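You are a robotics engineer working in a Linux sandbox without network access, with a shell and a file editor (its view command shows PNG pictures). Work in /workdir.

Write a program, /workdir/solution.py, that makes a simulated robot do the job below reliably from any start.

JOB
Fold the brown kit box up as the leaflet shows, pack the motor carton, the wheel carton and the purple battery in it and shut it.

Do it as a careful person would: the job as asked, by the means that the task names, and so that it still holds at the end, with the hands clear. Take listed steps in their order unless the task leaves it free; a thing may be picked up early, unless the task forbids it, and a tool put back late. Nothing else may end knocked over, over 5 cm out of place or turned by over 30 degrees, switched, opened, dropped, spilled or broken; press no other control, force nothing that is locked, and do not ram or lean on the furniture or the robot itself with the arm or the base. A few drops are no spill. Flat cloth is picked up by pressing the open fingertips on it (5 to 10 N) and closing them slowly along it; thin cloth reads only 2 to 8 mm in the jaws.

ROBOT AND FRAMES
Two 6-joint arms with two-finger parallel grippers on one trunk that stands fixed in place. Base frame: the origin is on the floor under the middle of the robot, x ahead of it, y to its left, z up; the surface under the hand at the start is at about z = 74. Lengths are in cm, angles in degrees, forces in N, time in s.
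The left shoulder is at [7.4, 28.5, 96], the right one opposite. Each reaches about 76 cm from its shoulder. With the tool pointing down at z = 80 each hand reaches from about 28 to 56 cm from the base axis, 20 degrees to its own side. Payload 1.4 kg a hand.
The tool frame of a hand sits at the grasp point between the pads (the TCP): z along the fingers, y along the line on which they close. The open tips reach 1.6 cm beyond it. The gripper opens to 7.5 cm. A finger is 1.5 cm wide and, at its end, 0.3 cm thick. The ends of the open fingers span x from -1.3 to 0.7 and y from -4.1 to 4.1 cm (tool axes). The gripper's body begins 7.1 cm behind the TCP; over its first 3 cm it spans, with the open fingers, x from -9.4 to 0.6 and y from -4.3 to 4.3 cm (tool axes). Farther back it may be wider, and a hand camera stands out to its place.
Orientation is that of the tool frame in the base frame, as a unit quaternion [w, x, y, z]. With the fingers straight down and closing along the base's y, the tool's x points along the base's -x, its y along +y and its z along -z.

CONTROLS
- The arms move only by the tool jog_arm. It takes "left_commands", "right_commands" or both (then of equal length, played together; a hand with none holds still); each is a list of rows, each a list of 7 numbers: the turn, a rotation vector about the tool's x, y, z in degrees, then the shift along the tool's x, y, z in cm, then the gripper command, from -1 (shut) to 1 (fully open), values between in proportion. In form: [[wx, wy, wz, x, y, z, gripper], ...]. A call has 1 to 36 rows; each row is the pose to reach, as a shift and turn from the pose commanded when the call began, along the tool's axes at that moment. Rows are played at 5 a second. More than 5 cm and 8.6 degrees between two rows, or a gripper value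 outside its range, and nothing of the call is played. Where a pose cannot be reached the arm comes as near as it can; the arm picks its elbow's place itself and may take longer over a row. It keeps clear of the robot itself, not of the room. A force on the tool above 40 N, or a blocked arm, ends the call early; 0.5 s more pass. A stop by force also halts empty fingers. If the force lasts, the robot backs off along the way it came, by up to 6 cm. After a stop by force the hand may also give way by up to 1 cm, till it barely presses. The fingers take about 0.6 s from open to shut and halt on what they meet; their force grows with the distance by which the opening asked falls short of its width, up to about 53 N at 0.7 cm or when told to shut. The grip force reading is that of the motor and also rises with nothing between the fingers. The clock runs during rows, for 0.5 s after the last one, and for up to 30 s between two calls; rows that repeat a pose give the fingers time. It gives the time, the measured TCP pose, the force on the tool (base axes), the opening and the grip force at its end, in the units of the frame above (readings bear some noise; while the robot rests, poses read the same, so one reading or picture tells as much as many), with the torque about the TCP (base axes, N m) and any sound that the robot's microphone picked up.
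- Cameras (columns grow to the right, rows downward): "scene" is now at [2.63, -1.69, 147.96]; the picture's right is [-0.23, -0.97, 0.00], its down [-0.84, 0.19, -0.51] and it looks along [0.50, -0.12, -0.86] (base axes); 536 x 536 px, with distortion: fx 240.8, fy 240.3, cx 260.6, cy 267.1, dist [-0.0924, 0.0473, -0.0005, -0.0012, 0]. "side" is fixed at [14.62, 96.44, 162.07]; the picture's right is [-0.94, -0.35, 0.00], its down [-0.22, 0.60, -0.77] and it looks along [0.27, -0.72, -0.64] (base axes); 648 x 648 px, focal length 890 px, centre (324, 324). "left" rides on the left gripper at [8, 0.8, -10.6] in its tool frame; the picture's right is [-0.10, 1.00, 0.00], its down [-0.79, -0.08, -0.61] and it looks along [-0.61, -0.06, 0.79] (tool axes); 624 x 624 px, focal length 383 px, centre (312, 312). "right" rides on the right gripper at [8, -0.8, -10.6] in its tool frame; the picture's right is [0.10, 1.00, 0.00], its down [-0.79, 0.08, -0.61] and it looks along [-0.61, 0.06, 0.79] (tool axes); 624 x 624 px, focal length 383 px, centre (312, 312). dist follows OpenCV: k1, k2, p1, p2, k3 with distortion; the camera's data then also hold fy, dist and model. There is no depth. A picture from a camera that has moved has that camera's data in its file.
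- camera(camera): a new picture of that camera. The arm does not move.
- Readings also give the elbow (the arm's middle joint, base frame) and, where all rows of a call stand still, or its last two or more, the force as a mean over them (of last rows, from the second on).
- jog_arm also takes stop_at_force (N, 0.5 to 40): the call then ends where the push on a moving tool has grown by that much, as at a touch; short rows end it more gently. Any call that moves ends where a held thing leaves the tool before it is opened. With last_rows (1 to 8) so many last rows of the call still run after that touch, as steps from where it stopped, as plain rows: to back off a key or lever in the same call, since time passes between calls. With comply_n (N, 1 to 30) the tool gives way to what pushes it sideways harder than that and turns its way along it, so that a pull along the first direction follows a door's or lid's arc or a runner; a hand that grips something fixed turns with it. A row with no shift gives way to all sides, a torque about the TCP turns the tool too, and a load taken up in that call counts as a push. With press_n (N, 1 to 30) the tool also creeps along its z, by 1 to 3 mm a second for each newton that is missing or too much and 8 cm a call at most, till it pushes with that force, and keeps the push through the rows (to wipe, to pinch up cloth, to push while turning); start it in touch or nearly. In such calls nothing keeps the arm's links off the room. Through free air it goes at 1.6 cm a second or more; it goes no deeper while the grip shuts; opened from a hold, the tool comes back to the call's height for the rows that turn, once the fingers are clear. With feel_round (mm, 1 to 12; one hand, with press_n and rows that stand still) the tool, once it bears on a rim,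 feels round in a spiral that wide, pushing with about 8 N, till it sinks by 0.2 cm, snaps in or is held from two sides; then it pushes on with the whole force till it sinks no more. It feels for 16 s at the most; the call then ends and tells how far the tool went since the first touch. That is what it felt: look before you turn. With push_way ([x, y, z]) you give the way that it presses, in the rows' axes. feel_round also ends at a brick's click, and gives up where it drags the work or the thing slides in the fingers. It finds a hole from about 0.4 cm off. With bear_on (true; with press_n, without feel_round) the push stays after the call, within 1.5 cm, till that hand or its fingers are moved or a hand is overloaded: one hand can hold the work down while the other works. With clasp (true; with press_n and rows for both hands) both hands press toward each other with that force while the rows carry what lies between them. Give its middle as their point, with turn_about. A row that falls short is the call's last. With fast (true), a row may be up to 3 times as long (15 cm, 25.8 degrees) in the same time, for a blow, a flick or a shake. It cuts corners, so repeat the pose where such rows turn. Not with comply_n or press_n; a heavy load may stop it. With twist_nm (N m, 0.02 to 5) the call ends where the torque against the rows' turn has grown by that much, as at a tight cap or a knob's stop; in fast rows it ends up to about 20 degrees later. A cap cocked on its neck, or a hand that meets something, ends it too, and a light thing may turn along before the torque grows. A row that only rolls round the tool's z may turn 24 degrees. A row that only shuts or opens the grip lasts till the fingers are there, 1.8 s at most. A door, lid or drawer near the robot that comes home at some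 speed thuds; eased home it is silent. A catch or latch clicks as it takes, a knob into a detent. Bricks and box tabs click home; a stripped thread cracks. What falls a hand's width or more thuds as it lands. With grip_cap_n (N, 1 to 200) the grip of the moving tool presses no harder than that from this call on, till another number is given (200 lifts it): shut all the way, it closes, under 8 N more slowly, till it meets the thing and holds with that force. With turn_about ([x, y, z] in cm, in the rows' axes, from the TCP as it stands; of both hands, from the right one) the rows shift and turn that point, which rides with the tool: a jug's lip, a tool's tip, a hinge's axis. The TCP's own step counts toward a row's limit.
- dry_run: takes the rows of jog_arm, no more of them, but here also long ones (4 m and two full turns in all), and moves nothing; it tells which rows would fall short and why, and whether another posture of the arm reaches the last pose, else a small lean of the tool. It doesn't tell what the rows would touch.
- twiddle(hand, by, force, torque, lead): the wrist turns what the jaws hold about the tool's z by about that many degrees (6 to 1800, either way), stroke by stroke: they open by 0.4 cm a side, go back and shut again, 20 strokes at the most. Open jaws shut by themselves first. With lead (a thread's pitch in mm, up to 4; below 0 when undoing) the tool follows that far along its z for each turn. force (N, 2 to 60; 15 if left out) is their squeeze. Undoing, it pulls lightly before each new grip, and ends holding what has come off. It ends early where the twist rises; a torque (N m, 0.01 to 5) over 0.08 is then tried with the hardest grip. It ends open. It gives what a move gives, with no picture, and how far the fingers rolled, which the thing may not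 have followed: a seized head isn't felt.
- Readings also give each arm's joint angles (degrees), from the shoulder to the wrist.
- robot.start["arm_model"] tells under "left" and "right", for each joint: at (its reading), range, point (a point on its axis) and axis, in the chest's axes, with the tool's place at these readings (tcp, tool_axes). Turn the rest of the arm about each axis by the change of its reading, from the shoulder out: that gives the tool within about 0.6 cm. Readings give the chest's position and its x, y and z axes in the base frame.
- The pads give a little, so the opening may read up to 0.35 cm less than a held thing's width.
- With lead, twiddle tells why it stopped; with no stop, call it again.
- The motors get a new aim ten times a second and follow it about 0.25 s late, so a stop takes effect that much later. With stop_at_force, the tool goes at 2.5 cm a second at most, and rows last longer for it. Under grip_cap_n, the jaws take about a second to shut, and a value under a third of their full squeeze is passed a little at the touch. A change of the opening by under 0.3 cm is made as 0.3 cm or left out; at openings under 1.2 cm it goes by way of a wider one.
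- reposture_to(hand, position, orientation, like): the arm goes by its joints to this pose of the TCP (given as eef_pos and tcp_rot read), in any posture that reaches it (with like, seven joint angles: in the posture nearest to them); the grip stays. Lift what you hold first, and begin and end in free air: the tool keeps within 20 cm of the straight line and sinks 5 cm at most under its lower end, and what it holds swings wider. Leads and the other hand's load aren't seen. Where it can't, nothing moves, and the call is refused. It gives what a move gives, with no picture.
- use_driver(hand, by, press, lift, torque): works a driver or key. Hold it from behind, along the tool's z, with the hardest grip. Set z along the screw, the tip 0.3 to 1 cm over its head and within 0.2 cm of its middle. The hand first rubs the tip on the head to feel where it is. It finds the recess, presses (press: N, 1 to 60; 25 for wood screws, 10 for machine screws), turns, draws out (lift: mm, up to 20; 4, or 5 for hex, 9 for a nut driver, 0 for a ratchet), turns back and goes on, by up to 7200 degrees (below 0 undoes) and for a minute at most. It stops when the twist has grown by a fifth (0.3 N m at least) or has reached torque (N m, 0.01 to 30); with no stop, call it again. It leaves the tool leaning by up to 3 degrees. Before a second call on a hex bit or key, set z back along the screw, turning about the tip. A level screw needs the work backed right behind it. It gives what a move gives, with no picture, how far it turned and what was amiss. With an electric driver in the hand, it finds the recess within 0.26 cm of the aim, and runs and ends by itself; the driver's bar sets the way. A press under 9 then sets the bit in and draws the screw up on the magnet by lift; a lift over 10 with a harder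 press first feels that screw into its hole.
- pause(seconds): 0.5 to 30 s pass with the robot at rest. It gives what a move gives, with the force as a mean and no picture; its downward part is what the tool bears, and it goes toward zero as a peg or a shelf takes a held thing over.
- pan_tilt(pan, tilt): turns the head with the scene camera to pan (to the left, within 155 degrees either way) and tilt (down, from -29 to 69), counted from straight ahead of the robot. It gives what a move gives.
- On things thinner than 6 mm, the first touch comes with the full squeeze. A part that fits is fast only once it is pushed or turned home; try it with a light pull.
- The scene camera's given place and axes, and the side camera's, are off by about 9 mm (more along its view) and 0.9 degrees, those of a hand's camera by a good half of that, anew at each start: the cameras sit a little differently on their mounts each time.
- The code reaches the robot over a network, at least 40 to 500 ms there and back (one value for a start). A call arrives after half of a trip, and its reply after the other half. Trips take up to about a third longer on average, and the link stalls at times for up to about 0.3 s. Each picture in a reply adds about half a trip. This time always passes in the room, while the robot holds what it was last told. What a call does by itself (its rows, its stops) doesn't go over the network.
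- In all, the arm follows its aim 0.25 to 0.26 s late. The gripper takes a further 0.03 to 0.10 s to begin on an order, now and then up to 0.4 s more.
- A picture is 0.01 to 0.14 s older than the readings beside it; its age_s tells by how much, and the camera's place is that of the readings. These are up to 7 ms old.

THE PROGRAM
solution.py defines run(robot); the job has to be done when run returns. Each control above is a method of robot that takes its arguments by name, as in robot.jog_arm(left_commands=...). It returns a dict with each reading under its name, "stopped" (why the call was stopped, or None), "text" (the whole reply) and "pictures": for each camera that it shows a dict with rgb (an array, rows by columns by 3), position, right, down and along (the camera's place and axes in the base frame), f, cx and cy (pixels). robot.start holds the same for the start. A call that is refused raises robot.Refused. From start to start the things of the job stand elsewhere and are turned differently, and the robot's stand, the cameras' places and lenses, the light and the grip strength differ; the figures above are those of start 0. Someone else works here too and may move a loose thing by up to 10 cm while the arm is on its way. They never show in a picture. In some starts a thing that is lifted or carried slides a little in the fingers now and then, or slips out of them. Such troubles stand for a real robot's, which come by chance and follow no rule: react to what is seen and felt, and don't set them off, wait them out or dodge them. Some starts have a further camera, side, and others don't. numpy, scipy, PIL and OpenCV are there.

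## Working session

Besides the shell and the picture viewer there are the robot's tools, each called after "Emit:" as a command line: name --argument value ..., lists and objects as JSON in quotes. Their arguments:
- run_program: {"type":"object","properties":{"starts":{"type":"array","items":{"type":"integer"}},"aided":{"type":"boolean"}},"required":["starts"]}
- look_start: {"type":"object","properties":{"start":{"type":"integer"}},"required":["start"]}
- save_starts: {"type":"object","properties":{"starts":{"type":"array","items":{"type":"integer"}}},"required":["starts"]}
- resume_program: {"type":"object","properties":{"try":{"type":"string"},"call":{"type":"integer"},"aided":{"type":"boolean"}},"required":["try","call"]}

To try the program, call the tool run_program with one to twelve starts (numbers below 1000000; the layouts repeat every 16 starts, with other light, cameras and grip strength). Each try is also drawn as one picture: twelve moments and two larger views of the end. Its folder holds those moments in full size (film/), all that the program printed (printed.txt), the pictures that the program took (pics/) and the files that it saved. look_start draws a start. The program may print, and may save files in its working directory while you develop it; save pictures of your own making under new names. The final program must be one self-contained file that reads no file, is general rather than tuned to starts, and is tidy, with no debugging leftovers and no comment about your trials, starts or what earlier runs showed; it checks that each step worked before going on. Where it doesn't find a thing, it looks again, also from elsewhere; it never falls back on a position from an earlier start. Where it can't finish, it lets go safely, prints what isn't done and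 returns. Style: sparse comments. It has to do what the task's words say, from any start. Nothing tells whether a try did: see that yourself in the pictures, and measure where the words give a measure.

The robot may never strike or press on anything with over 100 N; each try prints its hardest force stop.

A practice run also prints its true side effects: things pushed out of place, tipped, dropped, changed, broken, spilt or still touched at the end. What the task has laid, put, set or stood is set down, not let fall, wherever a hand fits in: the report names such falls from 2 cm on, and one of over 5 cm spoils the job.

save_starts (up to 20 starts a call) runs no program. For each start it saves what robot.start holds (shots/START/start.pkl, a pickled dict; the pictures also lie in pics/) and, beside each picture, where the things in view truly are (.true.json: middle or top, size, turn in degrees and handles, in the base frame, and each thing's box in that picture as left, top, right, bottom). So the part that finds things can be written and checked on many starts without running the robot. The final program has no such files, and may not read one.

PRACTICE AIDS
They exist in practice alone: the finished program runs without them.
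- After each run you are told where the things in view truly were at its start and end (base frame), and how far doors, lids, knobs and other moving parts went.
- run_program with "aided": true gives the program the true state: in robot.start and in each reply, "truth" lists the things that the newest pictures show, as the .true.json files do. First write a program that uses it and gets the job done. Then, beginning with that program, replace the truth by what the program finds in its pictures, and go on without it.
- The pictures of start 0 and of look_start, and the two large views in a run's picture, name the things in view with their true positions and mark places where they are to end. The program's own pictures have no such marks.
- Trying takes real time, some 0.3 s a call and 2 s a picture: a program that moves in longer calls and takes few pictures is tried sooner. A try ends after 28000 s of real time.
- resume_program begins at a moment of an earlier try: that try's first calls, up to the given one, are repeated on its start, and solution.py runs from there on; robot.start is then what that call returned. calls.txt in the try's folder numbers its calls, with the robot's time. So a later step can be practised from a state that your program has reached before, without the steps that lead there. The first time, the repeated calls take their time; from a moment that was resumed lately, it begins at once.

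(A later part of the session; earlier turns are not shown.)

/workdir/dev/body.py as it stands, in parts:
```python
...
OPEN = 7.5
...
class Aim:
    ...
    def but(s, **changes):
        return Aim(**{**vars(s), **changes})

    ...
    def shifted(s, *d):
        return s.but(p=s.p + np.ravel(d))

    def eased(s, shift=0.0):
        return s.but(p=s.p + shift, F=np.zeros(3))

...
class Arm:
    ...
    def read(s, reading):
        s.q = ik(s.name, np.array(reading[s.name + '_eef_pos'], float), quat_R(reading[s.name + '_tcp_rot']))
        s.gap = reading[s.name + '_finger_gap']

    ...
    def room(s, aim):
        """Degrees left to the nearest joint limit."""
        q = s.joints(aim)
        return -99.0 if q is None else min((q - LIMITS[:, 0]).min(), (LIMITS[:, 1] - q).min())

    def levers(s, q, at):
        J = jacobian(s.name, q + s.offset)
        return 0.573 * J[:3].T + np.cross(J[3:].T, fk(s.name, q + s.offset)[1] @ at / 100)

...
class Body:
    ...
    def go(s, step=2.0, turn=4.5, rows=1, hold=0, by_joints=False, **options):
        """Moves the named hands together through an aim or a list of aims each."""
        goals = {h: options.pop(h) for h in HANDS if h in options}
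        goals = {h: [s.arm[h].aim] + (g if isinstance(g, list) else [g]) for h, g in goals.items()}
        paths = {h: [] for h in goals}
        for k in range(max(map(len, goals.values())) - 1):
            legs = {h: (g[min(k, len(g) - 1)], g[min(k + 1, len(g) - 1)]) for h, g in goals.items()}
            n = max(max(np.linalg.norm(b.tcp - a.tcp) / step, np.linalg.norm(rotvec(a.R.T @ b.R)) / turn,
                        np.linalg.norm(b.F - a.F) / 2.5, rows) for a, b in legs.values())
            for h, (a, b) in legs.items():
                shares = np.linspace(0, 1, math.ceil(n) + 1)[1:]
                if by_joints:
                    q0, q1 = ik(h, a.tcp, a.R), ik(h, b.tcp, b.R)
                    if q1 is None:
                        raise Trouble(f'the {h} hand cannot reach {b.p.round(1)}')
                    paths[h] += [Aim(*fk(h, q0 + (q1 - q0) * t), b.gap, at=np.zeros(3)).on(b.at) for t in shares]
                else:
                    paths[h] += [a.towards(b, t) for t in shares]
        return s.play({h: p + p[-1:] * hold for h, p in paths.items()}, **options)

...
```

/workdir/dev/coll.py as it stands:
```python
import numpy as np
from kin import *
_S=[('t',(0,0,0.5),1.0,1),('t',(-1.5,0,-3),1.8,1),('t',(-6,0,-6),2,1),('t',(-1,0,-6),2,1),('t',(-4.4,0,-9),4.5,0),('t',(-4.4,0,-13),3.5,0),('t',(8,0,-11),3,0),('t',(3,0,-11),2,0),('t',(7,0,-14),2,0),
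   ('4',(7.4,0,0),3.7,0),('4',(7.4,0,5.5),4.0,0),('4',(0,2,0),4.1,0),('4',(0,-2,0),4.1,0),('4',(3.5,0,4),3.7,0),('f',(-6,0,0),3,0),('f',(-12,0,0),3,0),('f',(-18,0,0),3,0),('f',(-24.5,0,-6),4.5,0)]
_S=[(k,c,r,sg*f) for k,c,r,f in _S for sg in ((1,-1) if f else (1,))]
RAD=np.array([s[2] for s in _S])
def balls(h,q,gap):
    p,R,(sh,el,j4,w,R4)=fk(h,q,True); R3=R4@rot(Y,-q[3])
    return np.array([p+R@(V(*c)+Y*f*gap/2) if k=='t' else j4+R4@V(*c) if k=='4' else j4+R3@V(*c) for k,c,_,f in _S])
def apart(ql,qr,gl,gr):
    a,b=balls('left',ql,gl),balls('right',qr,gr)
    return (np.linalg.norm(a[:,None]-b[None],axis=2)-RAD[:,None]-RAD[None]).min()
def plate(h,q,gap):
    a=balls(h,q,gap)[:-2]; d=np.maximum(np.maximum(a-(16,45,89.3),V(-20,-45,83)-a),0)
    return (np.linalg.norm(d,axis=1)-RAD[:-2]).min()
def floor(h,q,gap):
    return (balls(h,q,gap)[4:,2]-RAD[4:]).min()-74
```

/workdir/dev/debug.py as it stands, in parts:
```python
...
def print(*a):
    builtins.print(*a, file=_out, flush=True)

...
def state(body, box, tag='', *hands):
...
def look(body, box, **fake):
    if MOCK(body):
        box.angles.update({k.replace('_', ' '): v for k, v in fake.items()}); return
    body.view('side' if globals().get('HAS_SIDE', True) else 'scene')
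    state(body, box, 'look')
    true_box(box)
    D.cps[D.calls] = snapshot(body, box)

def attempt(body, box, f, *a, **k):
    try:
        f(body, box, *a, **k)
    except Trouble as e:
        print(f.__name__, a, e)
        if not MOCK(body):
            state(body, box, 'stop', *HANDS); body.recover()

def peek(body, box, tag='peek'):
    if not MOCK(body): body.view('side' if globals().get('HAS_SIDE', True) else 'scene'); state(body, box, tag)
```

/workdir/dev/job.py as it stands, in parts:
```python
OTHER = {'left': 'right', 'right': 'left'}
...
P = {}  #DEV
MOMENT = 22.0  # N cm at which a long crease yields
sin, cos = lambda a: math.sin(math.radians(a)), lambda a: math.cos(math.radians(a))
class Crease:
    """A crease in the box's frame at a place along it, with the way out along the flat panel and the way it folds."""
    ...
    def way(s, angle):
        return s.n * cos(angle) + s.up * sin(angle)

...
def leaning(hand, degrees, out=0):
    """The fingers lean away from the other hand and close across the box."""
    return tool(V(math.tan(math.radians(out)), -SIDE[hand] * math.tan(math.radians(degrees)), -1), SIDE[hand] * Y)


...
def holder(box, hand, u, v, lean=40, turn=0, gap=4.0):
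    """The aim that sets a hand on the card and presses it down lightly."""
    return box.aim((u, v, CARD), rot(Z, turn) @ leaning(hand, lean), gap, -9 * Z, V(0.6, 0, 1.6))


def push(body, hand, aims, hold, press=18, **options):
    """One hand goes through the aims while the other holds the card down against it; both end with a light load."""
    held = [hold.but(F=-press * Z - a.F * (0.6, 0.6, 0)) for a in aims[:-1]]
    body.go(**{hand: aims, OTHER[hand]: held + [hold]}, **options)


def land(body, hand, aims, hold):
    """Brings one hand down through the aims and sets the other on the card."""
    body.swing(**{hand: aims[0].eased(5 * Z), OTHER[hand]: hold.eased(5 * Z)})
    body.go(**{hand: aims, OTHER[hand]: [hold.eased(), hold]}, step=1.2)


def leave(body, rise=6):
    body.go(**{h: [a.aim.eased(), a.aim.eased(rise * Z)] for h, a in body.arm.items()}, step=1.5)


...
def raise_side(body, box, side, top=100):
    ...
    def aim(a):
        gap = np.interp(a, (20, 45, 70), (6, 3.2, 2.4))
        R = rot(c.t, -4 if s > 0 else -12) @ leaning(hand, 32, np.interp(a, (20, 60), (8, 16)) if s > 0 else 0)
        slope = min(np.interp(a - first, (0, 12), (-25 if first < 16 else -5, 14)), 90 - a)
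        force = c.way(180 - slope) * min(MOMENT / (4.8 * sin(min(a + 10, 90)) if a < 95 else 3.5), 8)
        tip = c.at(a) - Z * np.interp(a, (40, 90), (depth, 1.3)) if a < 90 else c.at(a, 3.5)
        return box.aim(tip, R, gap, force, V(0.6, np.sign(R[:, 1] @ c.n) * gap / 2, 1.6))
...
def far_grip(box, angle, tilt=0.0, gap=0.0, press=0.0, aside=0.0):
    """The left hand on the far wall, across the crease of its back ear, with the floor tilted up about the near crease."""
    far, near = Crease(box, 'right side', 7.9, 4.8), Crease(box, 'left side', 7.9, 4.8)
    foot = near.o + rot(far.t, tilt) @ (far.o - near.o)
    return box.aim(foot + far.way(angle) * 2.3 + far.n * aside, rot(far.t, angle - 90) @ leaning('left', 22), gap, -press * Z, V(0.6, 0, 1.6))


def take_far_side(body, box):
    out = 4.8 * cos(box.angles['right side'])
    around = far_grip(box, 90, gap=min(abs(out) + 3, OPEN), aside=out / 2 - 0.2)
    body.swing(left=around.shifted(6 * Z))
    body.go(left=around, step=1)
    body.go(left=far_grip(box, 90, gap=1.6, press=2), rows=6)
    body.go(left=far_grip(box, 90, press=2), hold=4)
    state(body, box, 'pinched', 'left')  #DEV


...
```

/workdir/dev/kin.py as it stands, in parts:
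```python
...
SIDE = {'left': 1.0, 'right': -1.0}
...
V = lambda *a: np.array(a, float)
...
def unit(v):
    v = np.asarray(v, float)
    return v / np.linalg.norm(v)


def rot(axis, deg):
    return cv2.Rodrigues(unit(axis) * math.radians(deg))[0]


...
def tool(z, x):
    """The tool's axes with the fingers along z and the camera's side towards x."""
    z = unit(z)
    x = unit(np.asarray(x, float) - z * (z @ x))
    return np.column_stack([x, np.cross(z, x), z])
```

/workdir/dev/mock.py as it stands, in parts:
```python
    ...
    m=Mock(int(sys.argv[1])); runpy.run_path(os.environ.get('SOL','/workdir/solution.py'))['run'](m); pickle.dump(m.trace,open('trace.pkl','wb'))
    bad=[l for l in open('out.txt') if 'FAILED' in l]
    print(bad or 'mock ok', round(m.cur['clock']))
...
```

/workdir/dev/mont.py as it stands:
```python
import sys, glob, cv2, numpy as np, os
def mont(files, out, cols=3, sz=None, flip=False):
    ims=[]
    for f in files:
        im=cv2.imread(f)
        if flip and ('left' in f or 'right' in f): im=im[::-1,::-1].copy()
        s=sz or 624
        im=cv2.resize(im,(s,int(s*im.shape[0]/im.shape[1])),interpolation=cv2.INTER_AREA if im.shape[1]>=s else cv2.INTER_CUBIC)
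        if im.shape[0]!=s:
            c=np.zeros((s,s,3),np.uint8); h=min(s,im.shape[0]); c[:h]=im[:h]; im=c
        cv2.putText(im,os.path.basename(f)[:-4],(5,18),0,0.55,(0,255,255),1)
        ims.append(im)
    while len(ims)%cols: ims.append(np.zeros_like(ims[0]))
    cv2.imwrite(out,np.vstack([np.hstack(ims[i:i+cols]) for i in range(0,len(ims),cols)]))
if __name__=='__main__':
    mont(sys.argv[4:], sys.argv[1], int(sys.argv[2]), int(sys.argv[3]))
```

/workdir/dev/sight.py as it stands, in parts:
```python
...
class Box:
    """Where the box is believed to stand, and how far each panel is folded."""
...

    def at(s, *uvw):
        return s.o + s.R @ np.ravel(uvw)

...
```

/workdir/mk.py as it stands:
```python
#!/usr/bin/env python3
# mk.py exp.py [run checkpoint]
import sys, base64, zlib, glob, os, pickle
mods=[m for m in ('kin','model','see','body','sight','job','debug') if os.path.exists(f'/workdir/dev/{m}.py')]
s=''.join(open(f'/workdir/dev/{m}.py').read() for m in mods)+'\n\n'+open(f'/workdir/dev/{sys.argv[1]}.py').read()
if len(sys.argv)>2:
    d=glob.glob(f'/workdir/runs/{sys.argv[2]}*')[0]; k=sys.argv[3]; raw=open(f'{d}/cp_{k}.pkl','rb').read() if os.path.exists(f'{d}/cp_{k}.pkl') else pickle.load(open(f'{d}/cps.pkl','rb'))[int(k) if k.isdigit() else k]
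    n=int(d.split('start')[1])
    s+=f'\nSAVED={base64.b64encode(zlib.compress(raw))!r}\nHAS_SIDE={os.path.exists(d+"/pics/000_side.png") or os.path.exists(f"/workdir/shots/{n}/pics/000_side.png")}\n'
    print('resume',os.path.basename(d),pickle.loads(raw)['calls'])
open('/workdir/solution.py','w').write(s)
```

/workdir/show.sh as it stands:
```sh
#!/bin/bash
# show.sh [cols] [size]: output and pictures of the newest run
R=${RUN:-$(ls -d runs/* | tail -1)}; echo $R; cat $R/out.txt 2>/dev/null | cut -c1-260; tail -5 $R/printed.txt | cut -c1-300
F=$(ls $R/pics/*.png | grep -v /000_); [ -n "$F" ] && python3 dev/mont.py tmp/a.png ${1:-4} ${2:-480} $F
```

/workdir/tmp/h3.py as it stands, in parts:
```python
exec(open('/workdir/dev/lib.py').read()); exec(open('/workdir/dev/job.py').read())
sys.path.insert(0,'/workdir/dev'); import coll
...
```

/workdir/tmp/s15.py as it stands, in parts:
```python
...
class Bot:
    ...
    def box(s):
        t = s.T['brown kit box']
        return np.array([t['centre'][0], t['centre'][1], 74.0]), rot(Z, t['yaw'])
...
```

View /workdir/tmp/a.png

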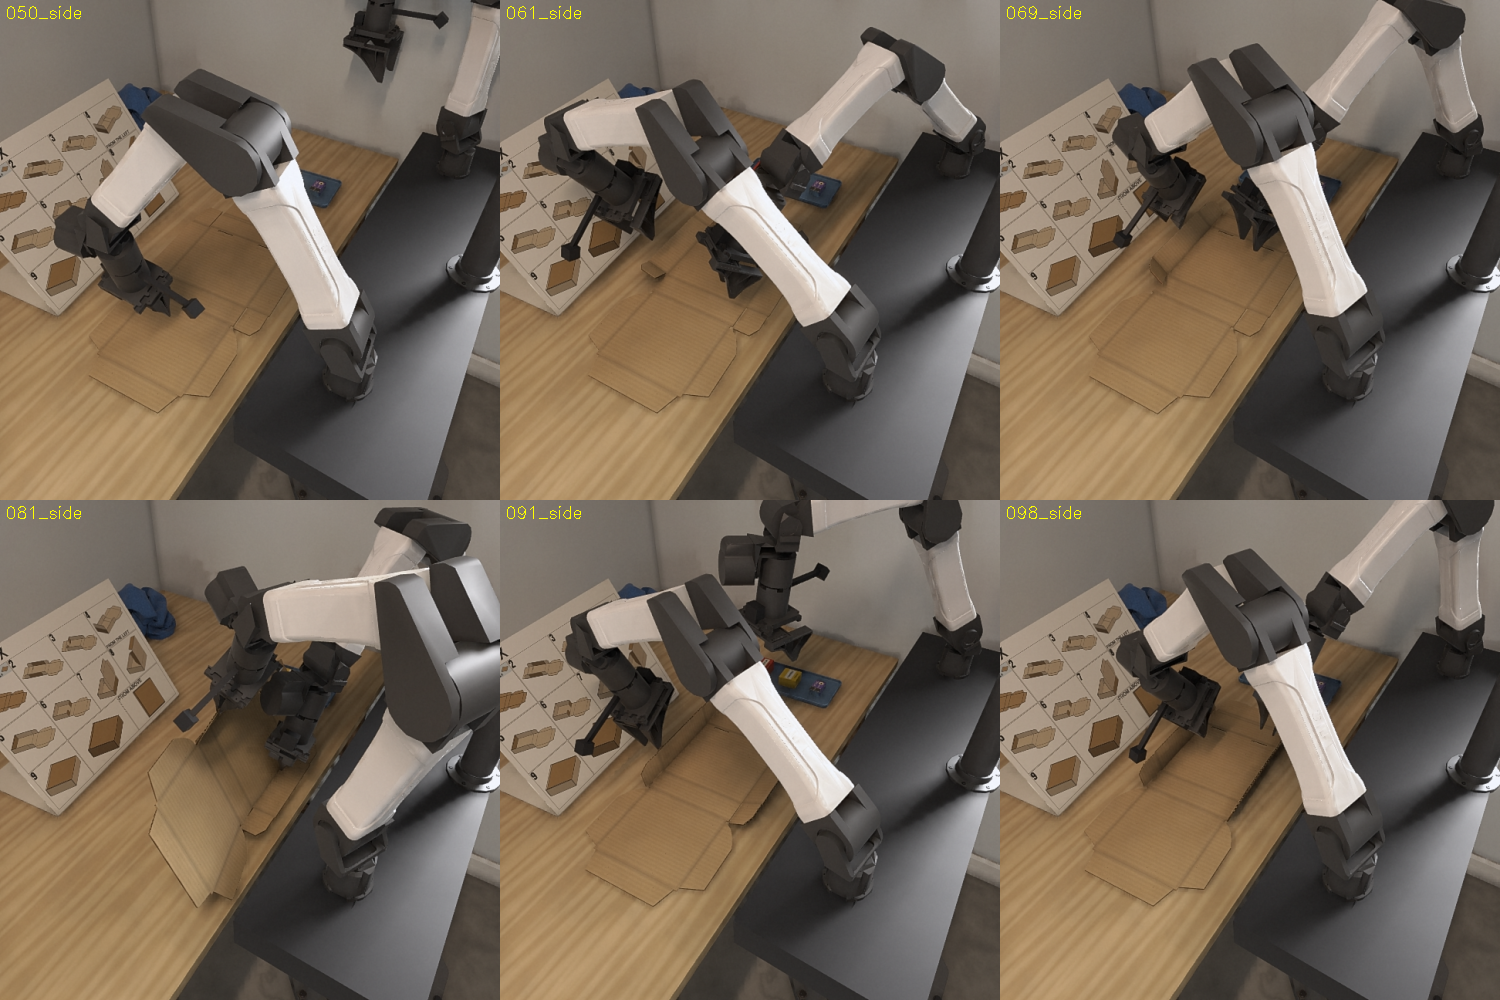

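```bash
cd /workdir && python3 - <<'E'
s=open('dev/sight.py').read()
s=s.replace('''    def at(s, *uvw):''','''    def folded(s, angles):
        other = Box(*s.place)
        other.angles = {**s.angles, **angles}
        return other

    def at(s, *uvw):''')
open('dev/sight.py','w').write(s)
s=open('dev/job.py').read()
s=s.replace("min(MOMENT / (4.8 * sin(min(a + 10, 90)) if a < 95 else 3.5), 8)","(min(MOMENT / 4.8 / sin(min(a + 10, 90)), 8) if a < 90 else np.interp(a, (90, 110, 140), (6, 7, 11)))")
s=s.replace('''    body.go(left=far_grip(box, 90, press=2), hold=4)
''','''    for _ in range(4):
        body.go(left=far_grip(box, 90, press=2), hold=2)
        if body.arm['left'].gap < 0.4:
            break
''')
s+='''

def fold_ear(body, box, name, top=155):
    """Swings an ear in over the floor with a shut hand, well past square so that it stays there."""
    hand = 'right' if 'front' in name else 'left'
    s, first = SIDE[hand], box.angles[name]
    c = Crease(box, name, 0, 4.0)
    c.o = c.o + unit(c.t * c.t[2]) * (2.2 - c.o[2]) / abs(c.t[2])
    R = leaning(hand, 28, 10 if 'right' in name else 0)

    def aim(a, push=1.5, clear=0.0):
        towards = c.way(a + 90)
        reach = max((R @ V(x, y, 0)) @ towards for x in (0.6, -2.0) for y in (0.8, -0.8))
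        return box.aim(c.at(a) - towards * (reach + clear), R, 0, towards * push, V(0, 0, 1.6))
    hold = holder(box, OTHER[hand], 0, -s, 38, P.get('eturn', 0), OPEN)
    beside = aim(first, 0, 1.0)
    land(body, hand, [beside.shifted(3.5 * Z), beside], hold)
    body.go(**{hand: [aim(a) for a in np.r_[np.arange(first, top, 12), top, top, top]] + [aim(a, 0) for a in (top - 20, top - 40, top - 60)],
               OTHER[hand]: [hold.but(F=-15 * Z)] * 12 + [hold]}, step=1.2)
    state(body, box, 'ear', hand)  #DEV
    body.go(**{hand: aim(top - 75, 0)})
    leave(body)


def roll_front(body, box):
    """Lifts the end of the front panels, rolls it over the ears and squeezes the double wall till its tabs click."""
    def aim(wall, top, inner, depth, force, slope=None, gap=0.0):
        c = Crease(box.folded({'front wall': wall, 'wall top': top}), 'inner wall', 0, 4.45)
        total = wall + top + inner
        lean = np.interp(total, (60, 200), (24, 0))
        R = rot(X, lean) @ tool(V(0.1, 0, -1), -X)
        tip = c.at(inner) - depth * c.way(inner + max(80 - total, 0))
        along = c.way(inner + 90) if slope is None else Y * cos(slope) + Z * sin(slope)
        return box.aim(tip, R, gap, along * force, V(-0.2, np.sign(R[1, 1]) * (gap / 2 + 0.3 * (total < 170)), 1.6))
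    hold = holder(box, 'left', 0, 3, 38, 0)
    beside = aim(0, 0, 0, 0, 2, -90).shifted(-0.6 * box.R @ Y)
    land(body, 'right', [beside.eased(Z), beside], hold)
    state(body, box, 'landed', 'right')  #DEV
    engage = [aim(0, 0, 0, 0, 5.5, -45)] + [aim(0, 0, 0, 0, 9, -32)] * 3 + [aim(0, 0, 0, 0, 8, -7)]
    lift = [aim(4, 2, 2, 0.2, 8, 8), aim(12, 7, 6, 0.4, 7, 12), aim(25, 7, 6, 0.8, 4.5, 10)] + [aim(a, 7, 6, 1.3, 3, 10) for a in (40, 55, 70)]
    push(body, 'right', engage + lift + [aim(80, 7, 6, 1.3, 2.5)], hold, step=1.0)
    state(body, box, 'lifted', 'right')  #DEV
    if P.get('pics'): peek(body, box)  #DEV
    roll = [aim(93, 10, 8, 1.3, 6, gap=2), aim(95, 25, 15, 1.3, 6, gap=4.5), aim(95, 40, 25, 1.3, 6.5, gap=6), aim(93, 55, 35, 1.3, 7, gap=6),
            aim(92, 65, 50, 1.3, 7, gap=6), aim(90, 75, 62, 1.3, 7, gap=4)]
    push(body, 'right', roll + roll[-1:] * 2, hold, step=0.8)
    state(body, box, 'rolled', 'right')  #DEV
    if P.get('pics'): peek(body, box)  #DEV
    shut = box.aim((0, -8.3, 1.6), roll[-1].R if 0 else tool(V(0.1, 0, -1), -X), 2.0, -4 * Z, V(-0.2, 0, 1.6))
    body.go(right=[shut], rows=5)
    body.go(right=shut.but(gap=0), hold=4)
    state(body, box, 'shut', 'right')  #DEV
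    if P.get('pics'): peek(body, box)  #DEV
    body.go(right=[shut.eased().but(gap=4)], rows=4)
    leave(body)
'''
open('dev/job.py','w').write(s)
E
cat > dev/e39.py <<'E'
def exp(body, box):
    P.update(pics=1)
    attempt(body, box, raise_side, 'left', 155); look(body, box, left_side=80)
    attempt(body, box, fold_ear, 'left front ear'); look(body, box, left_front_ear=85)
    attempt(body, box, fold_ear, 'right front ear'); look(body, box, right_front_ear=85)
    attempt(body, box, roll_front); look(body, box)
E
./mk.py e39 070 65 && python3 dev/mock.py 11; grep -v '^\[' tmp/out.txt | head
```

```text
resume 070_start11 65
mock ok 69
  near fold_ear:883: arms/sent/plate/table/joint/endlag [ 0.5  2.7  9.3  2.7 47.1 -9.4]
```

```bash
cd /workdir && sed -i 's/k=f.{f.f_code.co_name}:{f.f_lineno}:{f.f_locals.get("side","")}./k=f"""{f.f_code.co_name}:{f.f_lineno}:{f.f_locals.get("side",f.f_locals.get("name",""))}"""/' dev/mock.py && sed -i "s/hold = holder(box, OTHER\[hand\], 0, -s, 38, P.get('eturn', 0), OPEN)/hold = holder(box, OTHER[hand], 0, -1.5 * s, 38, P.get('eturn', 0), OPEN)/" dev/job.py && ./mk.py e39 070 65 && python3 dev/mock.py 11
```

```text
resume 070_start11 65
mock ok 69
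  near fold_ear:883:left front ear arms/sent/plate/table/joint/endlag [ 1.7  3.2  9.3  2.7 47.1 -9.3]
  near fold_ear:883:right front ear arms/sent/plate/table/joint/endlag [ 0.9  3.2 15.3  2.7 52.7 -9.3]
```

```bash
cd /workdir && sed -i "s/0, -1.5 \* s, 38, P.get('eturn', 0), OPEN)/0, -2.5 * s, 38, P.get('eturn', 0), OPEN)/" dev/job.py && ./mk.py e39 070 65 && python3 dev/mock.py 11
```

```text
resume 070_start11 65
mock ok 69
  near fold_ear:883:right front ear arms/sent/plate/table/joint/endlag [ 1.8  4.3 15.3  2.7 52.7 -9.1]
```

Emit:
resume_program --try "070_start11" --call 65 --aided true

```text
start 11: the program ran to its end; ended at 251 s after 30 calls; force stops 0; side effects: none; picture: runs/071_start11/film.png
truly, at the start (base frame, cm): brown kit box middle [38.7, 5.2, 74.1], turned 9.0 degrees; motor carton middle [48.6, -21.8, 75.9], turned -85.0 degrees; brown kit box inside top [38.7, 5.4, 74.3], turned 9.0 degrees; wheel carton middle [41.2, -22.2, 75.6], turned -85.0 degrees; purple battery middle [33.7, -22.6, 75.2], turned -90.0 degrees; blue parts tray middle [41.2, -22.2, 74.6], turned -87.0 degrees; brown kit box inner wall middle [41.3, -11.1, 74.1], turned to 0.0 degrees (shut 90.0, open 0.0); brown kit box left side middle [27.3, 3.4, 74.1], turned to 0.0 degrees (shut 90.0, open 0.0); brown kit box left front ear middle [29.0, -7.7, 74.1], turned to -0.0 degrees (shut 90.0, open 0.0); brown kit box wall top middle [40.9, -8.4, 74.1], turned to -0.0 degrees (shut 90.0, open 0.0); brown kit box front wall middle [40.4, -5.7, 74.1], turned to -0.0 degrees (shut 90.0, open 0.0); brown kit box left back ear middle [25.6, 14.3, 74.1], turned to 0.0 degrees (shut 90.0, open 0.0); brown kit box back wall middle [37.0,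 16.2, 74.1], turned to -0.0 degrees (shut 90.0, open 0.0); brown kit box right front ear middle [51.9, -4.1, 74.1], turned to -0.0 degrees (shut 90.0, open 0.0); brown kit box left lid wing middle [24.9, 25.3, 74.1], turned to 0.0 degrees (shut 90.0, open 0.0); brown kit box right side middle [50.1, 7.0, 74.1], turned to 0.0 degrees (shut 90.0, open 0.0)
truly, at the end (base frame, cm): brown kit box middle [40.9, 9.7, 74.2], turned 4.0 degrees; motor carton middle [48.6, -21.8, 75.9], turned -85.0 degrees; brown kit box inside top [40.9, 9.9, 74.3], turned 4.0 degrees; purple battery middle [33.7, -22.6, 75.2], turned -90.0 degrees; brown kit box front wall middle [41.6, -1.3, 74.2], turned to -0.0 degrees (shut 90.0, open 0.0); brown kit box left front ear middle [34.2, 0.1, 77.4], turned to 73.4 degrees (shut 90.0, open 0.0); brown kit box wall top middle [41.8, -4.1, 74.2], turned to 0.8 degrees (shut 90.0, open 0.0); brown kit box back wall middle [40.2, 20.8, 74.2], turned to 0.1 degrees (shut 90.0, open 0.0); brown kit box inner wall middle [42.0, -6.8, 74.2], turned to 0.9 degrees (shut 90.0, open 0.0); brown kit box right side middle [50.7, 10.3, 76.5], turned to 74.6 degrees (shut 90.0, open 0.0); brown kit box right front ear middle [51.3, -0.9, 76.5], turned to 2.4 degrees (shut 90.0, open 0.0); brown kit box left side middle [31.0, 9.1, 76.4], turned to 70.2 degrees (shut 90.0, open 0.0); brown kit box right back ear middle [50.1, 21.3, 76.4], turned to -1.5 degrees (shut 90.0, open 0.0); brown kit box left back ear middle [30.2, 20.1, 76.4], turned to -1.9 degrees (shut 90.0, open 0.0); brown kit box lid middle [39.5, 31.3, 74.2], turned to -0.1 degrees (shut 90.0, open 0.0); brown kit box right lid wing middle [50.1, 32.3, 74.2], turned to 0.4 degrees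 (shut 90.0, open 0.0)
truly, parts that move: brown kit box inner wall turns from 90 (shut) to 0 (open) degrees: 0 at the start, 0 to 1 on the way, 0.9 at the end; brown kit box left side turns from 90 (shut) to 0 (open) degrees: 0 at the start, 0 to 133 on the way, 70.2 at the end; brown kit box left front ear turns from 90 (shut) to 0 (open) degrees: -0 at the start, -2 to 84.1 on the way, 73.4 at the end; brown kit box wall top turns from 90 (shut) to 0 (open) degrees: -0 at the start, -0 to 0.8 on the way, 0.8 at the end; brown kit box front wall turns from 90 (shut) to 0 (open) degrees: -0 at the start, -0.2 to 2.4 on the way, -0 at the end; brown kit box left back ear turns from 90 (shut) to 0 (open) degrees: 0 at the start, -2 to 0.1 on the way, -1.9 at the end; brown kit box back wall turns from 90 (shut) to 0 (open) degrees: -0 at the start, -0 to 6.1 on the way, 0.1 at the end; brown kit box right front ear turns from 90 (shut) to 0 (open) degrees: -0 at the start, -17.4 to 2.4 on the way, 2.4 at the end
```

```bash
cd /workdir && ./show.sh 4 450
```

```text
runs/071_start11
[68 194s] sweep: box 0.0 0.0 0.1 y0 t0 | LS 133 RS 79 LFE -2 RBE -2 RFE -4 LBE -2 | r -7.4,-2.6,2.4 e -0.8,-0.1,-0.1 F 1,1,-2 g 2.4/0
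[71 198s] look: box 0.5 -0.0 0.2 y1 t0 | RS 79 LS 74 RBE -2 LFE -2 RFE -4 LBE -2
[74 208s] ear: box 0.0 0.0 0.1 y0 t0 | LFE 84 RS 79 LS 70 RBE -2 LBE -2 RFE -4 | r -5.9,-10.0,3.1 e -0.1,-0.1,-0.2 F 0,0,0 g 0.0/41
[77 212s] look: box 0.0 0.0 0.1 y0 t0 | LFE 74 RS 79 LS 70 RBE -2 LBE -2 RFE -4
[80 222s] ear: box 0.0 0.0 0.1 y0 t0 | RFE 2 RS 75 LS 70 LFE 73 RBE -2 LBE -2 | r 5.3,-9.9,2.5 e -0.2,0.0,-0.5 F -0,-1,2 g 0.0/41
[83 225s] look: box 0.0 0.0 0.1 y0 t0 | RFE 2 RS 75 LS 70 RBE -2 LBE -2 LFE 73
[85 232s] landed: box 0.0 0.0 0.1 y0 t0 | LS 70 RS 75 LBE -2 RBE -2 LFE 73 RFE 2 | r -0.4,-19.1,-0.2 e -0.4,0.1,-0.2 F 0,-0,-1 g 0.0/41
[86 239s] lifted: box 0.0 0.0 0.1 y0 t0 | LS 70 RS 75 LFE 73 FW 1 WT 1 LBE -2 RBE -2 RFE 2 IW 1 | r 0.2,-8.2,9.4 e 0.2,1.4,0.7 F -0,1,-2 g 0.0/41
[87 239s] peek: box 0.0 0.0 0.1 y0 t0 | LS 70 RS 75 LFE 73 FW 1 WT 1 LBE -2 RBE -2 RFE 2 IW 1
[88 244s] rolled: box 0.0 0.0 0.1 y0 t0 | WT 1 IW 1 LFE 73 RFE 2 LS 70 RS 75 LBE -2 RBE -2 | r -0.9,-10.2,0.6 e -0.9,-4.4,-2.3 F -0,-1,0 g 4.0/0
[89 244s] peek: box 0.0 0.0 0.1 y0 t0 | WT 1 IW 1 LFE 73 RFE 2 LS 70 RS 75 LBE -2 RBE -2
[91 247s] shut: box 0.0 0.0 0.1 y0 t0 | WT 1 IW 1 LFE 73 LS 70 RFE 2 RS 75 LBE -2 RBE -2 | r -1.1,-10.4,0.0 e -1.1,-2.1,-1.6 F 0,2,-1 g 0.0/41
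[92 247s] peek: box 0.0 0.0 0.1 y0 t0 | WT 1 IW 1 LFE 73 LS 70 RFE 2 RS 75 LBE -2 RBE -2
[95 251s] look: box 0.0 0.0 0.2 y0 t0 | LFE 73 WT 1 RS 75 RFE 2 IW 1 LS 70 RBE -2 LBE -2
```

```bash
cd /workdir && python3 - <<'E'
s=open('dev/job.py').read()
s=s.replace("if a < 90 else c.at(a, 3.5)","if a < 90 else c.at(a, np.interp(a, (90, 130), (3.5, 4.1)))")
s=s.replace("14)), 90 - a)","14)), max(90 - a, -48))")
s=s.replace("R = leaning(hand, 28, 10 if 'right' in name else 0)","R = leaning(hand, 28)")
s=s.replace("beside = aim(first, 0, 1.0)","beside = aim(first, 0, 2.0)")
s=s.replace("def fold_ear(body, box, name, top=155)","def fold_ear(body, box, name, top=165)")
s=s.replace("lean = np.interp(total, (60, 200), (24, 0))","lean = np.interp(total, (0, 8, 40, 70, 200), (9, 10, 22, 22, 0))")
s=s.replace("tool(V(0.1, 0, -1), -X)","tool(V(0.04, 0, -1), -X)")
open('dev/job.py','w').write(s)
E
./mk.py e39 070 65 && python3 dev/mock.py 11
```

```text
resume 070_start11 65
mock ok 55
```

Emit:
resume_program --try "070_start11" --call 65 --aided true

```text
start 11: the program ran to its end; ended at 241 s after 28 calls; force stops 0; side effects: none; picture: runs/072_start11/film.png
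truly, at the start (base frame, cm): brown kit box middle [38.7, 5.2, 74.1], turned 9.0 degrees; motor carton middle [48.6, -21.8, 75.9], turned -85.0 degrees; brown kit box inside top [38.7, 5.4, 74.3], turned 9.0 degrees; wheel carton middle [41.2, -22.2, 75.6], turned -85.0 degrees; purple battery middle [33.7, -22.6, 75.2], turned -90.0 degrees; blue parts tray middle [41.2, -22.2, 74.6], turned -87.0 degrees; brown kit box inner wall middle [41.3, -11.1, 74.1], turned to 0.0 degrees (shut 90.0, open 0.0); brown kit box left side middle [27.3, 3.4, 74.1], turned to 0.0 degrees (shut 90.0, open 0.0); brown kit box left front ear middle [29.0, -7.7, 74.1], turned to -0.0 degrees (shut 90.0, open 0.0); brown kit box wall top middle [40.9, -8.4, 74.1], turned to -0.0 degrees (shut 90.0, open 0.0); brown kit box front wall middle [40.4, -5.7, 74.1], turned to -0.0 degrees (shut 90.0, open 0.0); brown kit box left back ear middle [25.6, 14.3, 74.1], turned to 0.0 degrees (shut 90.0, open 0.0); brown kit box back wall middle [37.0, 16.2, 74.1], turned to -0.0 degrees (shut 90.0, open 0.0); brown kit box right front ear middle [51.9, -4.1, 74.1], turned to -0.0 degrees (shut 90.0, open 0.0); brown kit box left lid wing middle [24.9, 25.3, 74.1], turned to 0.0 degrees (shut 90.0, open 0.0); brown kit box right side middle [50.1, 7.0, 74.1], turned to 0.0 degrees (shut 90.0, open 0.0)
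truly, at the end (base frame, cm): brown kit box middle [41.0, 9.7, 74.1], turned 4.0 degrees; motor carton middle [48.6, -21.8, 75.9], turned -85.0 degrees; brown kit box inside top [41.0, 9.9, 74.3], turned 4.0 degrees; wheel carton middle [41.2, -22.2, 75.6], turned -85.0 degrees; purple battery middle [33.7, -22.6, 75.2], turned -90.0 degrees; brown kit box front wall middle [41.7, -1.4, 74.1], turned to -0.0 degrees (shut 90.0, open 0.0); brown kit box left front ear middle [34.2, 0.3, 77.4], turned to 78.4 degrees (shut 90.0, open 0.0); brown kit box wall top middle [41.9, -4.1, 74.2], turned to 0.0 degrees (shut 90.0, open 0.0); brown kit box back wall middle [40.2, 20.8, 74.2], turned to 0.1 degrees (shut 90.0, open 0.0); brown kit box right side middle [50.6, 10.3, 76.5], turned to 79.1 degrees (shut 90.0, open 0.0); brown kit box inner wall middle [42.0, -6.8, 74.2], turned to 0.1 degrees (shut 90.0, open 0.0); brown kit box right front ear middle [51.5, -0.9, 76.5], turned to -4.4 degrees (shut 90.0, open 0.0); brown kit box left side middle [31.0, 9.0, 76.4], turned to 68.6 degrees (shut 90.0, open 0.0); brown kit box right back ear middle [49.9, 21.3, 76.5], turned to -1.8 degrees (shut 90.0, open 0.0); brown kit box left back ear middle [30.1, 20.0, 76.3], turned to -3.6 degrees (shut 90.0, open 0.0); brown kit box lid middle [39.6, 31.3, 74.2], turned to -0.1 degrees (shut 90.0, open 0.0)
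truly, parts that move: brown kit box inner wall turns from 90 (shut) to 0 (open) degrees: 0 at the start, -0.1 to 0.1 on the way, 0.1 at the end; brown kit box left side turns from 90 (shut) to 0 (open) degrees: 0 at the start, 0 to 132.1 on the way, 68.6 at the end; brown kit box left front ear turns from 90 (shut) to 0 (open) degrees: -0 at the start, -3.7 to 93.1 on the way, 78.4 at the end; brown kit box wall top turns from 90 (shut) to 0 (open) degrees: -0 at the start, -0.4 to -0 on the way, 0 at the end; brown kit box front wall turns from 90 (shut) to 0 (open) degrees: -0 at the start, -0 to 0.3 on the way, -0 at the end; brown kit box left back ear turns from 90 (shut) to 0 (open) degrees: 0 at the start, -3.6 to 0.1 on the way, -3.6 at the end; brown kit box back wall turns from 90 (shut) to 0 (open) degrees: -0 at the start, -0 to 0.2 on the way, 0.1 at the end; brown kit box right front ear turns from 90 (shut) to 0 (open) degrees: -0 at the start, -4.4 to -0 on the way, -4.4 at the end
```

```bash
cd /workdir && ./show.sh 4 450
```

```text
runs/072_start11
[68 194s] sweep: box 0.1 -0.0 0.1 y0 t0 | LS 132 RS 79 LFE -4 RBE -2 RFE -4 LBE -4 | r -7.2,-2.8,2.5 e -1.1,-0.3,-0.4 F 2,1,-1 g 2.4/0
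[71 198s] look: box 0.5 -0.0 0.2 y1 t0 | RS 79 LS 74 RBE -2 LFE -4 RFE -4 LBE -4
[74 209s] ear: box 0.0 0.0 0.1 y0 t0 | LFE 93 RS 79 LS 69 RBE -2 LBE -4 RFE -4 | r -5.7,-9.2,3.0 e -0.1,-0.0,-0.4 F 0,-0,2 g 0.0/41
[77 212s] look: box 0.0 0.0 0.1 y0 t0 | LFE 79 RS 79 LS 69 RBE -2 LBE -4 RFE -4
fold_ear ('right front ear',) the right hand cannot reach [54.5 -1.5 84.1]
[77 212s] stop: box 0.0 0.0 0.1 y0 t0 | LFE 79 RS 79 LS 69 RBE -2 LBE -4 RFE -4 | l 0.3,2.5,6.3 e 0.3,0.0,0.0 F -1,0,0 g 7.5/0 | r -5.7,-10.0,9.3 e 0.2,0.2,-0.0 F -0,-1,1 g 0.0/40
[81 216s] look: box 0.0 0.0 0.1 y0 t0 | RBE -2 LFE 79 LBE -4 RS 79 LS 69
[83 223s] landed: box 0.1 -0.0 0.1 y0 t0 | RS 79 LS 69 RBE -2 LBE -4 RFE -4 LFE 78 | r -0.1,-19.4,-0.3 e -0.1,-0.2,-0.3 F -0,-0,-0 g 0.0/41
[84 229s] lifted: box 0.1 -0.0 0.1 y0 t0 | RS 79 LS 69 LFE 78 RBE -2 LBE -4 RFE -4 | r 0.3,-8.2,9.5 e 0.3,1.3,0.8 F -0,1,-2 g 0.0/40
[85 229s] peek: box 0.1 -0.0 0.1 y0 t0 | RS 79 LS 69 LFE 78 RBE -2 LBE -4 RFE -4
[86 234s] rolled: box 0.1 -0.0 0.1 y0 t0 | LFE 78 RFE -4 RS 79 LS 69 RBE -2 LBE -4 | r -0.7,-9.9,0.7 e -0.7,-4.2,-2.2 F -0,-1,-0 g 4.0/0
[87 234s] peek: box 0.1 -0.0 0.1 y0 t0 | LFE 78 RFE -4 RS 79 LS 69 RBE -2 LBE -4
[89 237s] shut: box 0.1 -0.0 0.1 y0 t0 | LFE 78 RFE -4 RS 79 LS 69 RBE -2 LBE -4 | r -0.7,-10.3,0.0 e -0.7,-2.0,-1.6 F 0,2,-0 g 0.0/40
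[90 237s] peek: box 0.1 -0.0 0.1 y0 t0 | LFE 78 RFE -4 RS 79 LS 69 RBE -2 LBE -4
[93 241s] look: box 0.1 -0.0 0.1 y0 t0 | LFE 78 RS 79 RFE -4 LS 69 RBE -2 LBE -4
```

```bash
cd /workdir && sed -i "s/bad=\[l for l in open('out.txt') if 'FAILED' in l\]/bad=[l for l in open('out.txt') if 'FAILED' in l or 'cannot' in l]/" dev/mock.py && cat > dev/e40.py <<'E'
def exp(body, box):
    hold = holder(box, 'left', 0, 5, 38, 0)
    for tag, R, at in (('back9', rot(X, 9) @ tool(V(0.04, 0, -1), -X), None), ('back3', rot(X, 3) @ tool(V(0.04, 0, -1), -X), None),
                       ('bulge', tool(V(0.04, -0.6, -1), -Y), V(-0.6, 0, 1.6)), ('flat', tool(V(0.04, 0.1, -1), V(-1, 1, 0)), V(0.6, 0, 1.6))):
        at = V(-0.2, np.sign(R[1, 1]) * 0.3, 1.6) if at is None else at
        aim = lambda v, w, fy, fz: box.aim((0, v, w), R, 0, V(0, fy, fz), at)
        if body.arm['right'].room(aim(-19, 0, 0, 0)) < 3 or tag == 'bulge': print(tag, 'skip'); continue
        beside = aim(-19.3, 0, 0, -2)
        land(body, 'right', [beside.eased(Z), beside], hold)
        state(body, box, tag + ' landed', 'right')
        push(body, 'right', [aim(-18.6, 0, 4, -4)] + [aim(-18.6, 0, 8, -5)] * 3, hold, step=1)
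        state(body, box, 'engaged', 'right')
        push(body, 'right', [aim(-18.6, 0, 8, -1)] * 3, hold, step=1)
        state(body, box, 'light', 'right')
        push(body, 'right', [aim(-18.6, 0.5, 8, 1)] * 3, hold, step=1)
        state(body, box, 'up', 'right')
        body.go(right=aim(-19, 1, 0, 0)); leave(body)
E
./mk.py e40 072 81 && python3 dev/mock.py 11
```

```text
resume 072_start11 81
mock ok 54
```

Emit:
resume_program --try "072_start11" --call 81 --aided true

```text
start 11: the program ran to its end; ended at 268 s after 21 calls; force stops 0; side effects: none; picture: runs/073_start11/film.png
truly, at the start (base frame, cm): brown kit box middle [38.7, 5.2, 74.1], turned 9.0 degrees; motor carton middle [48.6, -21.8, 75.9], turned -85.0 degrees; brown kit box inside top [38.7, 5.4, 74.3], turned 9.0 degrees; wheel carton middle [41.2, -22.2, 75.6], turned -85.0 degrees; purple battery middle [33.7, -22.6, 75.2], turned -90.0 degrees; blue parts tray middle [41.2, -22.2, 74.6], turned -87.0 degrees; brown kit box inner wall middle [41.3, -11.1, 74.1], turned to 0.0 degrees (shut 90.0, open 0.0); brown kit box left side middle [27.3, 3.4, 74.1], turned to 0.0 degrees (shut 90.0, open 0.0); brown kit box left front ear middle [29.0, -7.7, 74.1], turned to -0.0 degrees (shut 90.0, open 0.0); brown kit box wall top middle [40.9, -8.4, 74.1], turned to -0.0 degrees (shut 90.0, open 0.0); brown kit box front wall middle [40.4, -5.7, 74.1], turned to -0.0 degrees (shut 90.0, open 0.0); brown kit box left back ear middle [25.6, 14.3, 74.1], turned to 0.0 degrees (shut 90.0, open 0.0); brown kit box back wall middle [37.0, 16.2, 74.1], turned to -0.0 degrees (shut 90.0, open 0.0); brown kit box right front ear middle [51.9, -4.1, 74.1], turned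 to -0.0 degrees (shut 90.0, open 0.0); brown kit box left lid wing middle [24.9, 25.3, 74.1], turned to 0.0 degrees (shut 90.0, open 0.0); brown kit box right side middle [50.1, 7.0, 74.1], turned to 0.0 degrees (shut 90.0, open 0.0)
truly, at the end (base frame, cm): brown kit box middle [41.0, 9.7, 74.2], turned 4.0 degrees; motor carton middle [48.6, -21.8, 75.9], turned -85.0 degrees; brown kit box inside top [41.0, 9.9, 74.3], turned 4.0 degrees; wheel carton middle [41.2, -22.2, 75.6], turned -85.0 degrees; purple battery middle [33.7, -22.6, 75.2], turned -90.0 degrees; brown kit box inner wall middle [42.1, -6.8, 74.2], turned to 0.1 degrees (shut 90.0, open 0.0); brown kit box back wall middle [40.3, 20.8, 74.2], turned to 0.1 degrees (shut 90.0, open 0.0); brown kit box wall top middle [41.9, -4.1, 74.2], turned to -0.0 degrees (shut 90.0, open 0.0); brown kit box front wall middle [41.7, -1.3, 74.2], turned to -0.0 degrees (shut 90.0, open 0.0); brown kit box right side middle [50.6, 10.3, 76.5], turned to 79.0 degrees (shut 90.0, open 0.0); brown kit box right back ear middle [50.0, 21.3, 76.5], turned to -1.8 degrees (shut 90.0, open 0.0); brown kit box left side middle [31.0, 9.1, 76.4], turned to 68.6 degrees (shut 90.0, open 0.0); brown kit box left back ear middle [30.1, 20.1, 76.3], turned to -3.6 degrees (shut 90.0, open 0.0); brown kit box right front ear middle [51.5, -0.9, 76.5], turned to -4.3 degrees (shut 90.0, open 0.0); brown kit box left front ear middle [34.2, 0.4, 77.4], turned to 78.4 degrees (shut 90.0, open 0.0); blue parts tray middle [41.2, -22.2, 74.6], turned -87.0 degrees
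truly, parts that move: brown kit box inner wall turns from 90 (shut) to 0 (open) degrees: 0 at the start, 0 to 2 on the way, 0.1 at the end; brown kit box left side turns from 90 (shut) to 0 (open) degrees: 0 at the start, 0 to 132.1 on the way, 68.6 at the end; brown kit box left front ear turns from 90 (shut) to 0 (open) degrees: -0 at the start, -3.7 to 93.1 on the way, 78.4 at the end; brown kit box wall top turns from 90 (shut) to 0 (open) degrees: -0 at the start, -0 to 2.3 on the way, -0 at the end; brown kit box front wall turns from 90 (shut) to 0 (open) degrees: -0 at the start, -0 to 2.7 on the way, -0 at the end; brown kit box left back ear turns from 90 (shut) to 0 (open) degrees: 0 at the start, -3.6 to 0.1 on the way, -3.6 at the end; brown kit box back wall turns from 90 (shut) to 0 (open) degrees: -0 at the start, -0 to 0.2 on the way, 0.1 at the end; brown kit box right front ear turns from 90 (shut) to 0 (open) degrees: -0 at the start, -4.3 to -0 on the way, -4.3 at the end
```

```bash
cd /workdir && ./show.sh 4 450
```

```text
runs/073_start11
[83 222s] back9 landed: box 0.1 -0.0 0.1 y0 t0 | RBE -2 RS 79 LBE -4 LS 69 RFE -4 LFE 78 | r -0.3,-19.5,-0.3 e -0.3,-0.2,-0.3 F 0,-0,-0 g 0.0/40
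[84 225s] engaged: box 0.1 -0.0 0.1 y0 t0 | RBE -2 RS 79 LBE -4 LS 69 RFE -4 LFE 78 | r -0.3,-18.9,-0.3 e -0.3,-0.3,-0.3 F 0,8,-4 g 0.0/41
[85 228s] light: box 0.1 -0.0 0.1 y0 t0 | RBE -2 RS 79 LBE -4 LS 69 RFE -4 LFE 78 | r -0.3,-18.9,-0.3 e -0.3,-0.3,-0.3 F 0,8,-1 g 0.0/40
[86 231s] up: box 0.1 -0.0 0.1 y0 t0 | IW 1 WT 1 FW 2 RBE -2 RS 79 LBE -4 LS 69 RFE -4 LFE 78 | r -0.2,-18.9,0.3 e -0.2,-0.3,-0.2 F 0,8,1 g 0.0/41
[90 238s] back3 landed: box 0.1 -0.0 0.1 y0 t0 | IW 1 WT 1 FW 1 LS 69 RS 79 LBE -4 RBE -2 RFE -4 LFE 78 | r -0.1,-19.6,-0.3 e -0.1,-0.3,-0.3 F -0,0,-2 g 0.0/41
[91 241s] engaged: box 0.1 -0.0 0.1 y0 t0 | IW 1 WT 1 FW 1 LS 69 RS 79 LBE -4 RBE -2 RFE -4 LFE 78 | r -0.1,-19.0,-0.3 e -0.1,-0.4,-0.3 F 0,8,-5 g 0.0/40
[92 244s] light: box 0.1 -0.0 0.1 y0 t0 | IW 1 WT 1 FW 1 LS 69 RS 79 LBE -4 RBE -2 RFE -4 LFE 78 | r -0.1,-19.0,-0.4 e -0.1,-0.4,-0.4 F 0,9,-1 g 0.0/41
[93 247s] up: box 0.1 -0.0 0.1 y0 t0 | IW 2 WT 2 FW 3 LS 69 RS 79 LBE -4 RBE -2 RFE -4 LFE 78 | r -0.0,-18.9,0.3 e -0.0,-0.3,-0.2 F 0,9,0 g 0.0/40
bulge skip
[97 256s] flat landed: box 0.1 -0.0 0.1 y0 t0 | LS 69 RS 79 LBE -4 RBE -2 RFE -4 LFE 78 | r -0.2,-19.2,-0.1 e -0.2,0.1,-0.1 F 0,-1,-1 g 0.0/40
[98 259s] engaged: box 0.1 -0.0 0.1 y0 t0 | LFE 78 RFE -4 LS 69 RS 79 LBE -4 RBE -2 | r -0.5,-14.7,0.2 e -0.5,3.9,0.2 F 1,0,0 g 0.0/41
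[99 262s] light: box 0.1 -0.0 0.1 y0 t0 | LFE 78 RFE -4 LS 69 RS 79 LBE -4 RBE -2 | r -0.2,-14.2,0.6 e -0.2,4.4,0.6 F 1,0,1 g 0.0/41
[100 264s] up: box 0.1 -0.0 0.1 y0 t0 | RFE -4 LFE 78 LS 69 RS 79 LBE -4 RBE -2 | r 0.7,-13.7,2.3 e 0.7,4.9,1.8 F 0,0,1 g 0.0/41
```

```bash
cd /workdir && python3 - <<'E'
s=open('dev/body.py').read()
s=s.replace('''    def levers(s, q, at):''','''    def reachable(s, aim):
        """The aim, with the fingers tipped away from the shoulder as far as the joints need it."""
        across = np.cross(aim.p - (6, 30 * SIDE[s.name], 0), Z)
        for tip in range(0, 25):
            tipped = aim.but(R=rot(across, tip) @ aim.R)
            if s.room(tipped) > 4:
                return tipped
        return aim

    def levers(s, q, at):''')
s=s.replace("goals = {h: [s.arm[h].aim] + (g if isinstance(g, list) else [g]) for h, g in goals.items()}","goals = {h: [s.arm[h].aim, *map(s.arm[h].reachable, g if isinstance(g, list) else [g])] for h, g in goals.items()}")
open('dev/body.py','w').write(s)
s=open('dev/job.py').read()
a=s.index('def roll_front')
s=s[:a]+'''def start_front(body, box):
    """Lifts the end of the flat front panels by pushing on its edge, until their crease has set."""
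    R = rot(X, 6) @ tool(V(0.04, 0, -1), -X)
    aim = lambda v, w, inward, up: box.aim((0, v, w), R, 0, V(0, inward, up), V(-0.2, np.sign(R[1, 1]) * 0.3, 1.6))
    hold = holder(box, 'left', 0, 3, 38, 0)
    beside = aim(-19.3, 0, 0, -2)
    land(body, 'right', [beside.eased(Z), beside], hold)
    engage = [aim(-18.6, 0, 4, -4)] + [aim(-18.6, 0, 9, -5)] * 3 + [aim(-18.6, 0, 10, -1)]
    lift = [aim(-18.5, 1.5, 10, 0), aim(-18, 3.2, 10, 0), aim(-17, 4, 8, 0), aim(-14, 4.2, 6, 0), aim(-11, 4.2, 5, 0)]
    push(body, 'right', engage + lift + [aim(-12, 4.2, 0, 0)], hold, step=0.8)
    state(body, box, 'lifted', 'right')  #DEV
    body.go(right=aim(-19.5, 4.2, 0, 0))
    leave(body, 8)


def roll_front(body, box):
    """Raises the front wall, rolls its end over the ears and squeezes the double wall till its tabs click."""
    def aim(wall, top, inner, force, gap=0.0):
        c = Crease(box.folded({'front wall': wall, 'wall top': top}), 'inner wall', 0, 4.45)
        total = wall + top + inner
        R = rot(X, np.interp(total, (70, 200), (22, 0))) @ tool(V(0.04, 0, -1), -X)
        tip = c.at(inner) - 1.3 * c.way(inner + max(80 - total, 0))
        along = c.way(inner + 90 + max(80 - total, 0))
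        return box.aim(tip, R, gap, along * force, V(-0.2, np.sign(R[1, 1]) * (gap / 2 + 0.3 * (total < 170)), 1.6))
    first = [box.angles[n] for n in ('front wall', 'wall top', 'inner wall')]
    hold = holder(box, 'left', 0, 3, 38, 0)
    beside = aim(*first, 0).shifted(-1.5 * box.R @ Y)
    land(body, 'right', [beside.eased(2 * Z), beside], hold)
    lift = [aim(a, first[1] + 5, first[2] + 5, 3) for a in np.arange(first[0], 86, 10)]
    roll = [aim(93, 10, 8, 6, gap=2), aim(95, 25, 15, 6, gap=4.5), aim(95, 40, 25, 6.5, gap=6), aim(93, 55, 35, 7, gap=6),
            aim(92, 65, 50, 7, gap=6), aim(90, 75, 62, 7, gap=4)]
    if P.get('pics'):  #DEV
        for k, part in enumerate((lift, roll[:2], roll[2:4], roll[4:5], roll[5:])):  #DEV
            push(body, 'right', part + part[-1:] * 2, hold, step=0.8); state(body, box, 'roll', 'right')  #DEV
        peek(body, box)  #DEV
    else: push(body, 'right', lift + roll + roll[-1:] * 2, hold, step=0.8)
    shut = box.aim((0, -8.3, 1.6), tool(V(0.04, 0, -1), -X), 2.0, -4 * Z, V(-0.2, 0, 1.6))
    body.go(right=[shut], rows=5)
    state(body, box, 'near', 'right')  #DEV
    body.go(right=shut.but(gap=0), hold=4)
    state(body, box, 'shut', 'right')  #DEV
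    if P.get('pics'): peek(body, box)  #DEV
    body.go(right=[shut.eased().but(gap=4)], rows=4)
    leave(body)
'''
open('dev/job.py','w').write(s)
E
cat > dev/e39.py <<'E'
def exp(body, box):
    P.update(pics=1)
    attempt(body, box, fold_ear, 'right front ear'); look(body, box, right_front_ear=85)
    for k in range(3):
        attempt(body, box, start_front); look(body, box, front_wall=30)
        if box.angles['front wall'] > 10: break
    else: return
    attempt(body, box, roll_front); look(body, box)
E
./mk.py e39 072 81 && python3 dev/mock.py 11
```

```text
resume 072_start11 81
mock ok 60
```

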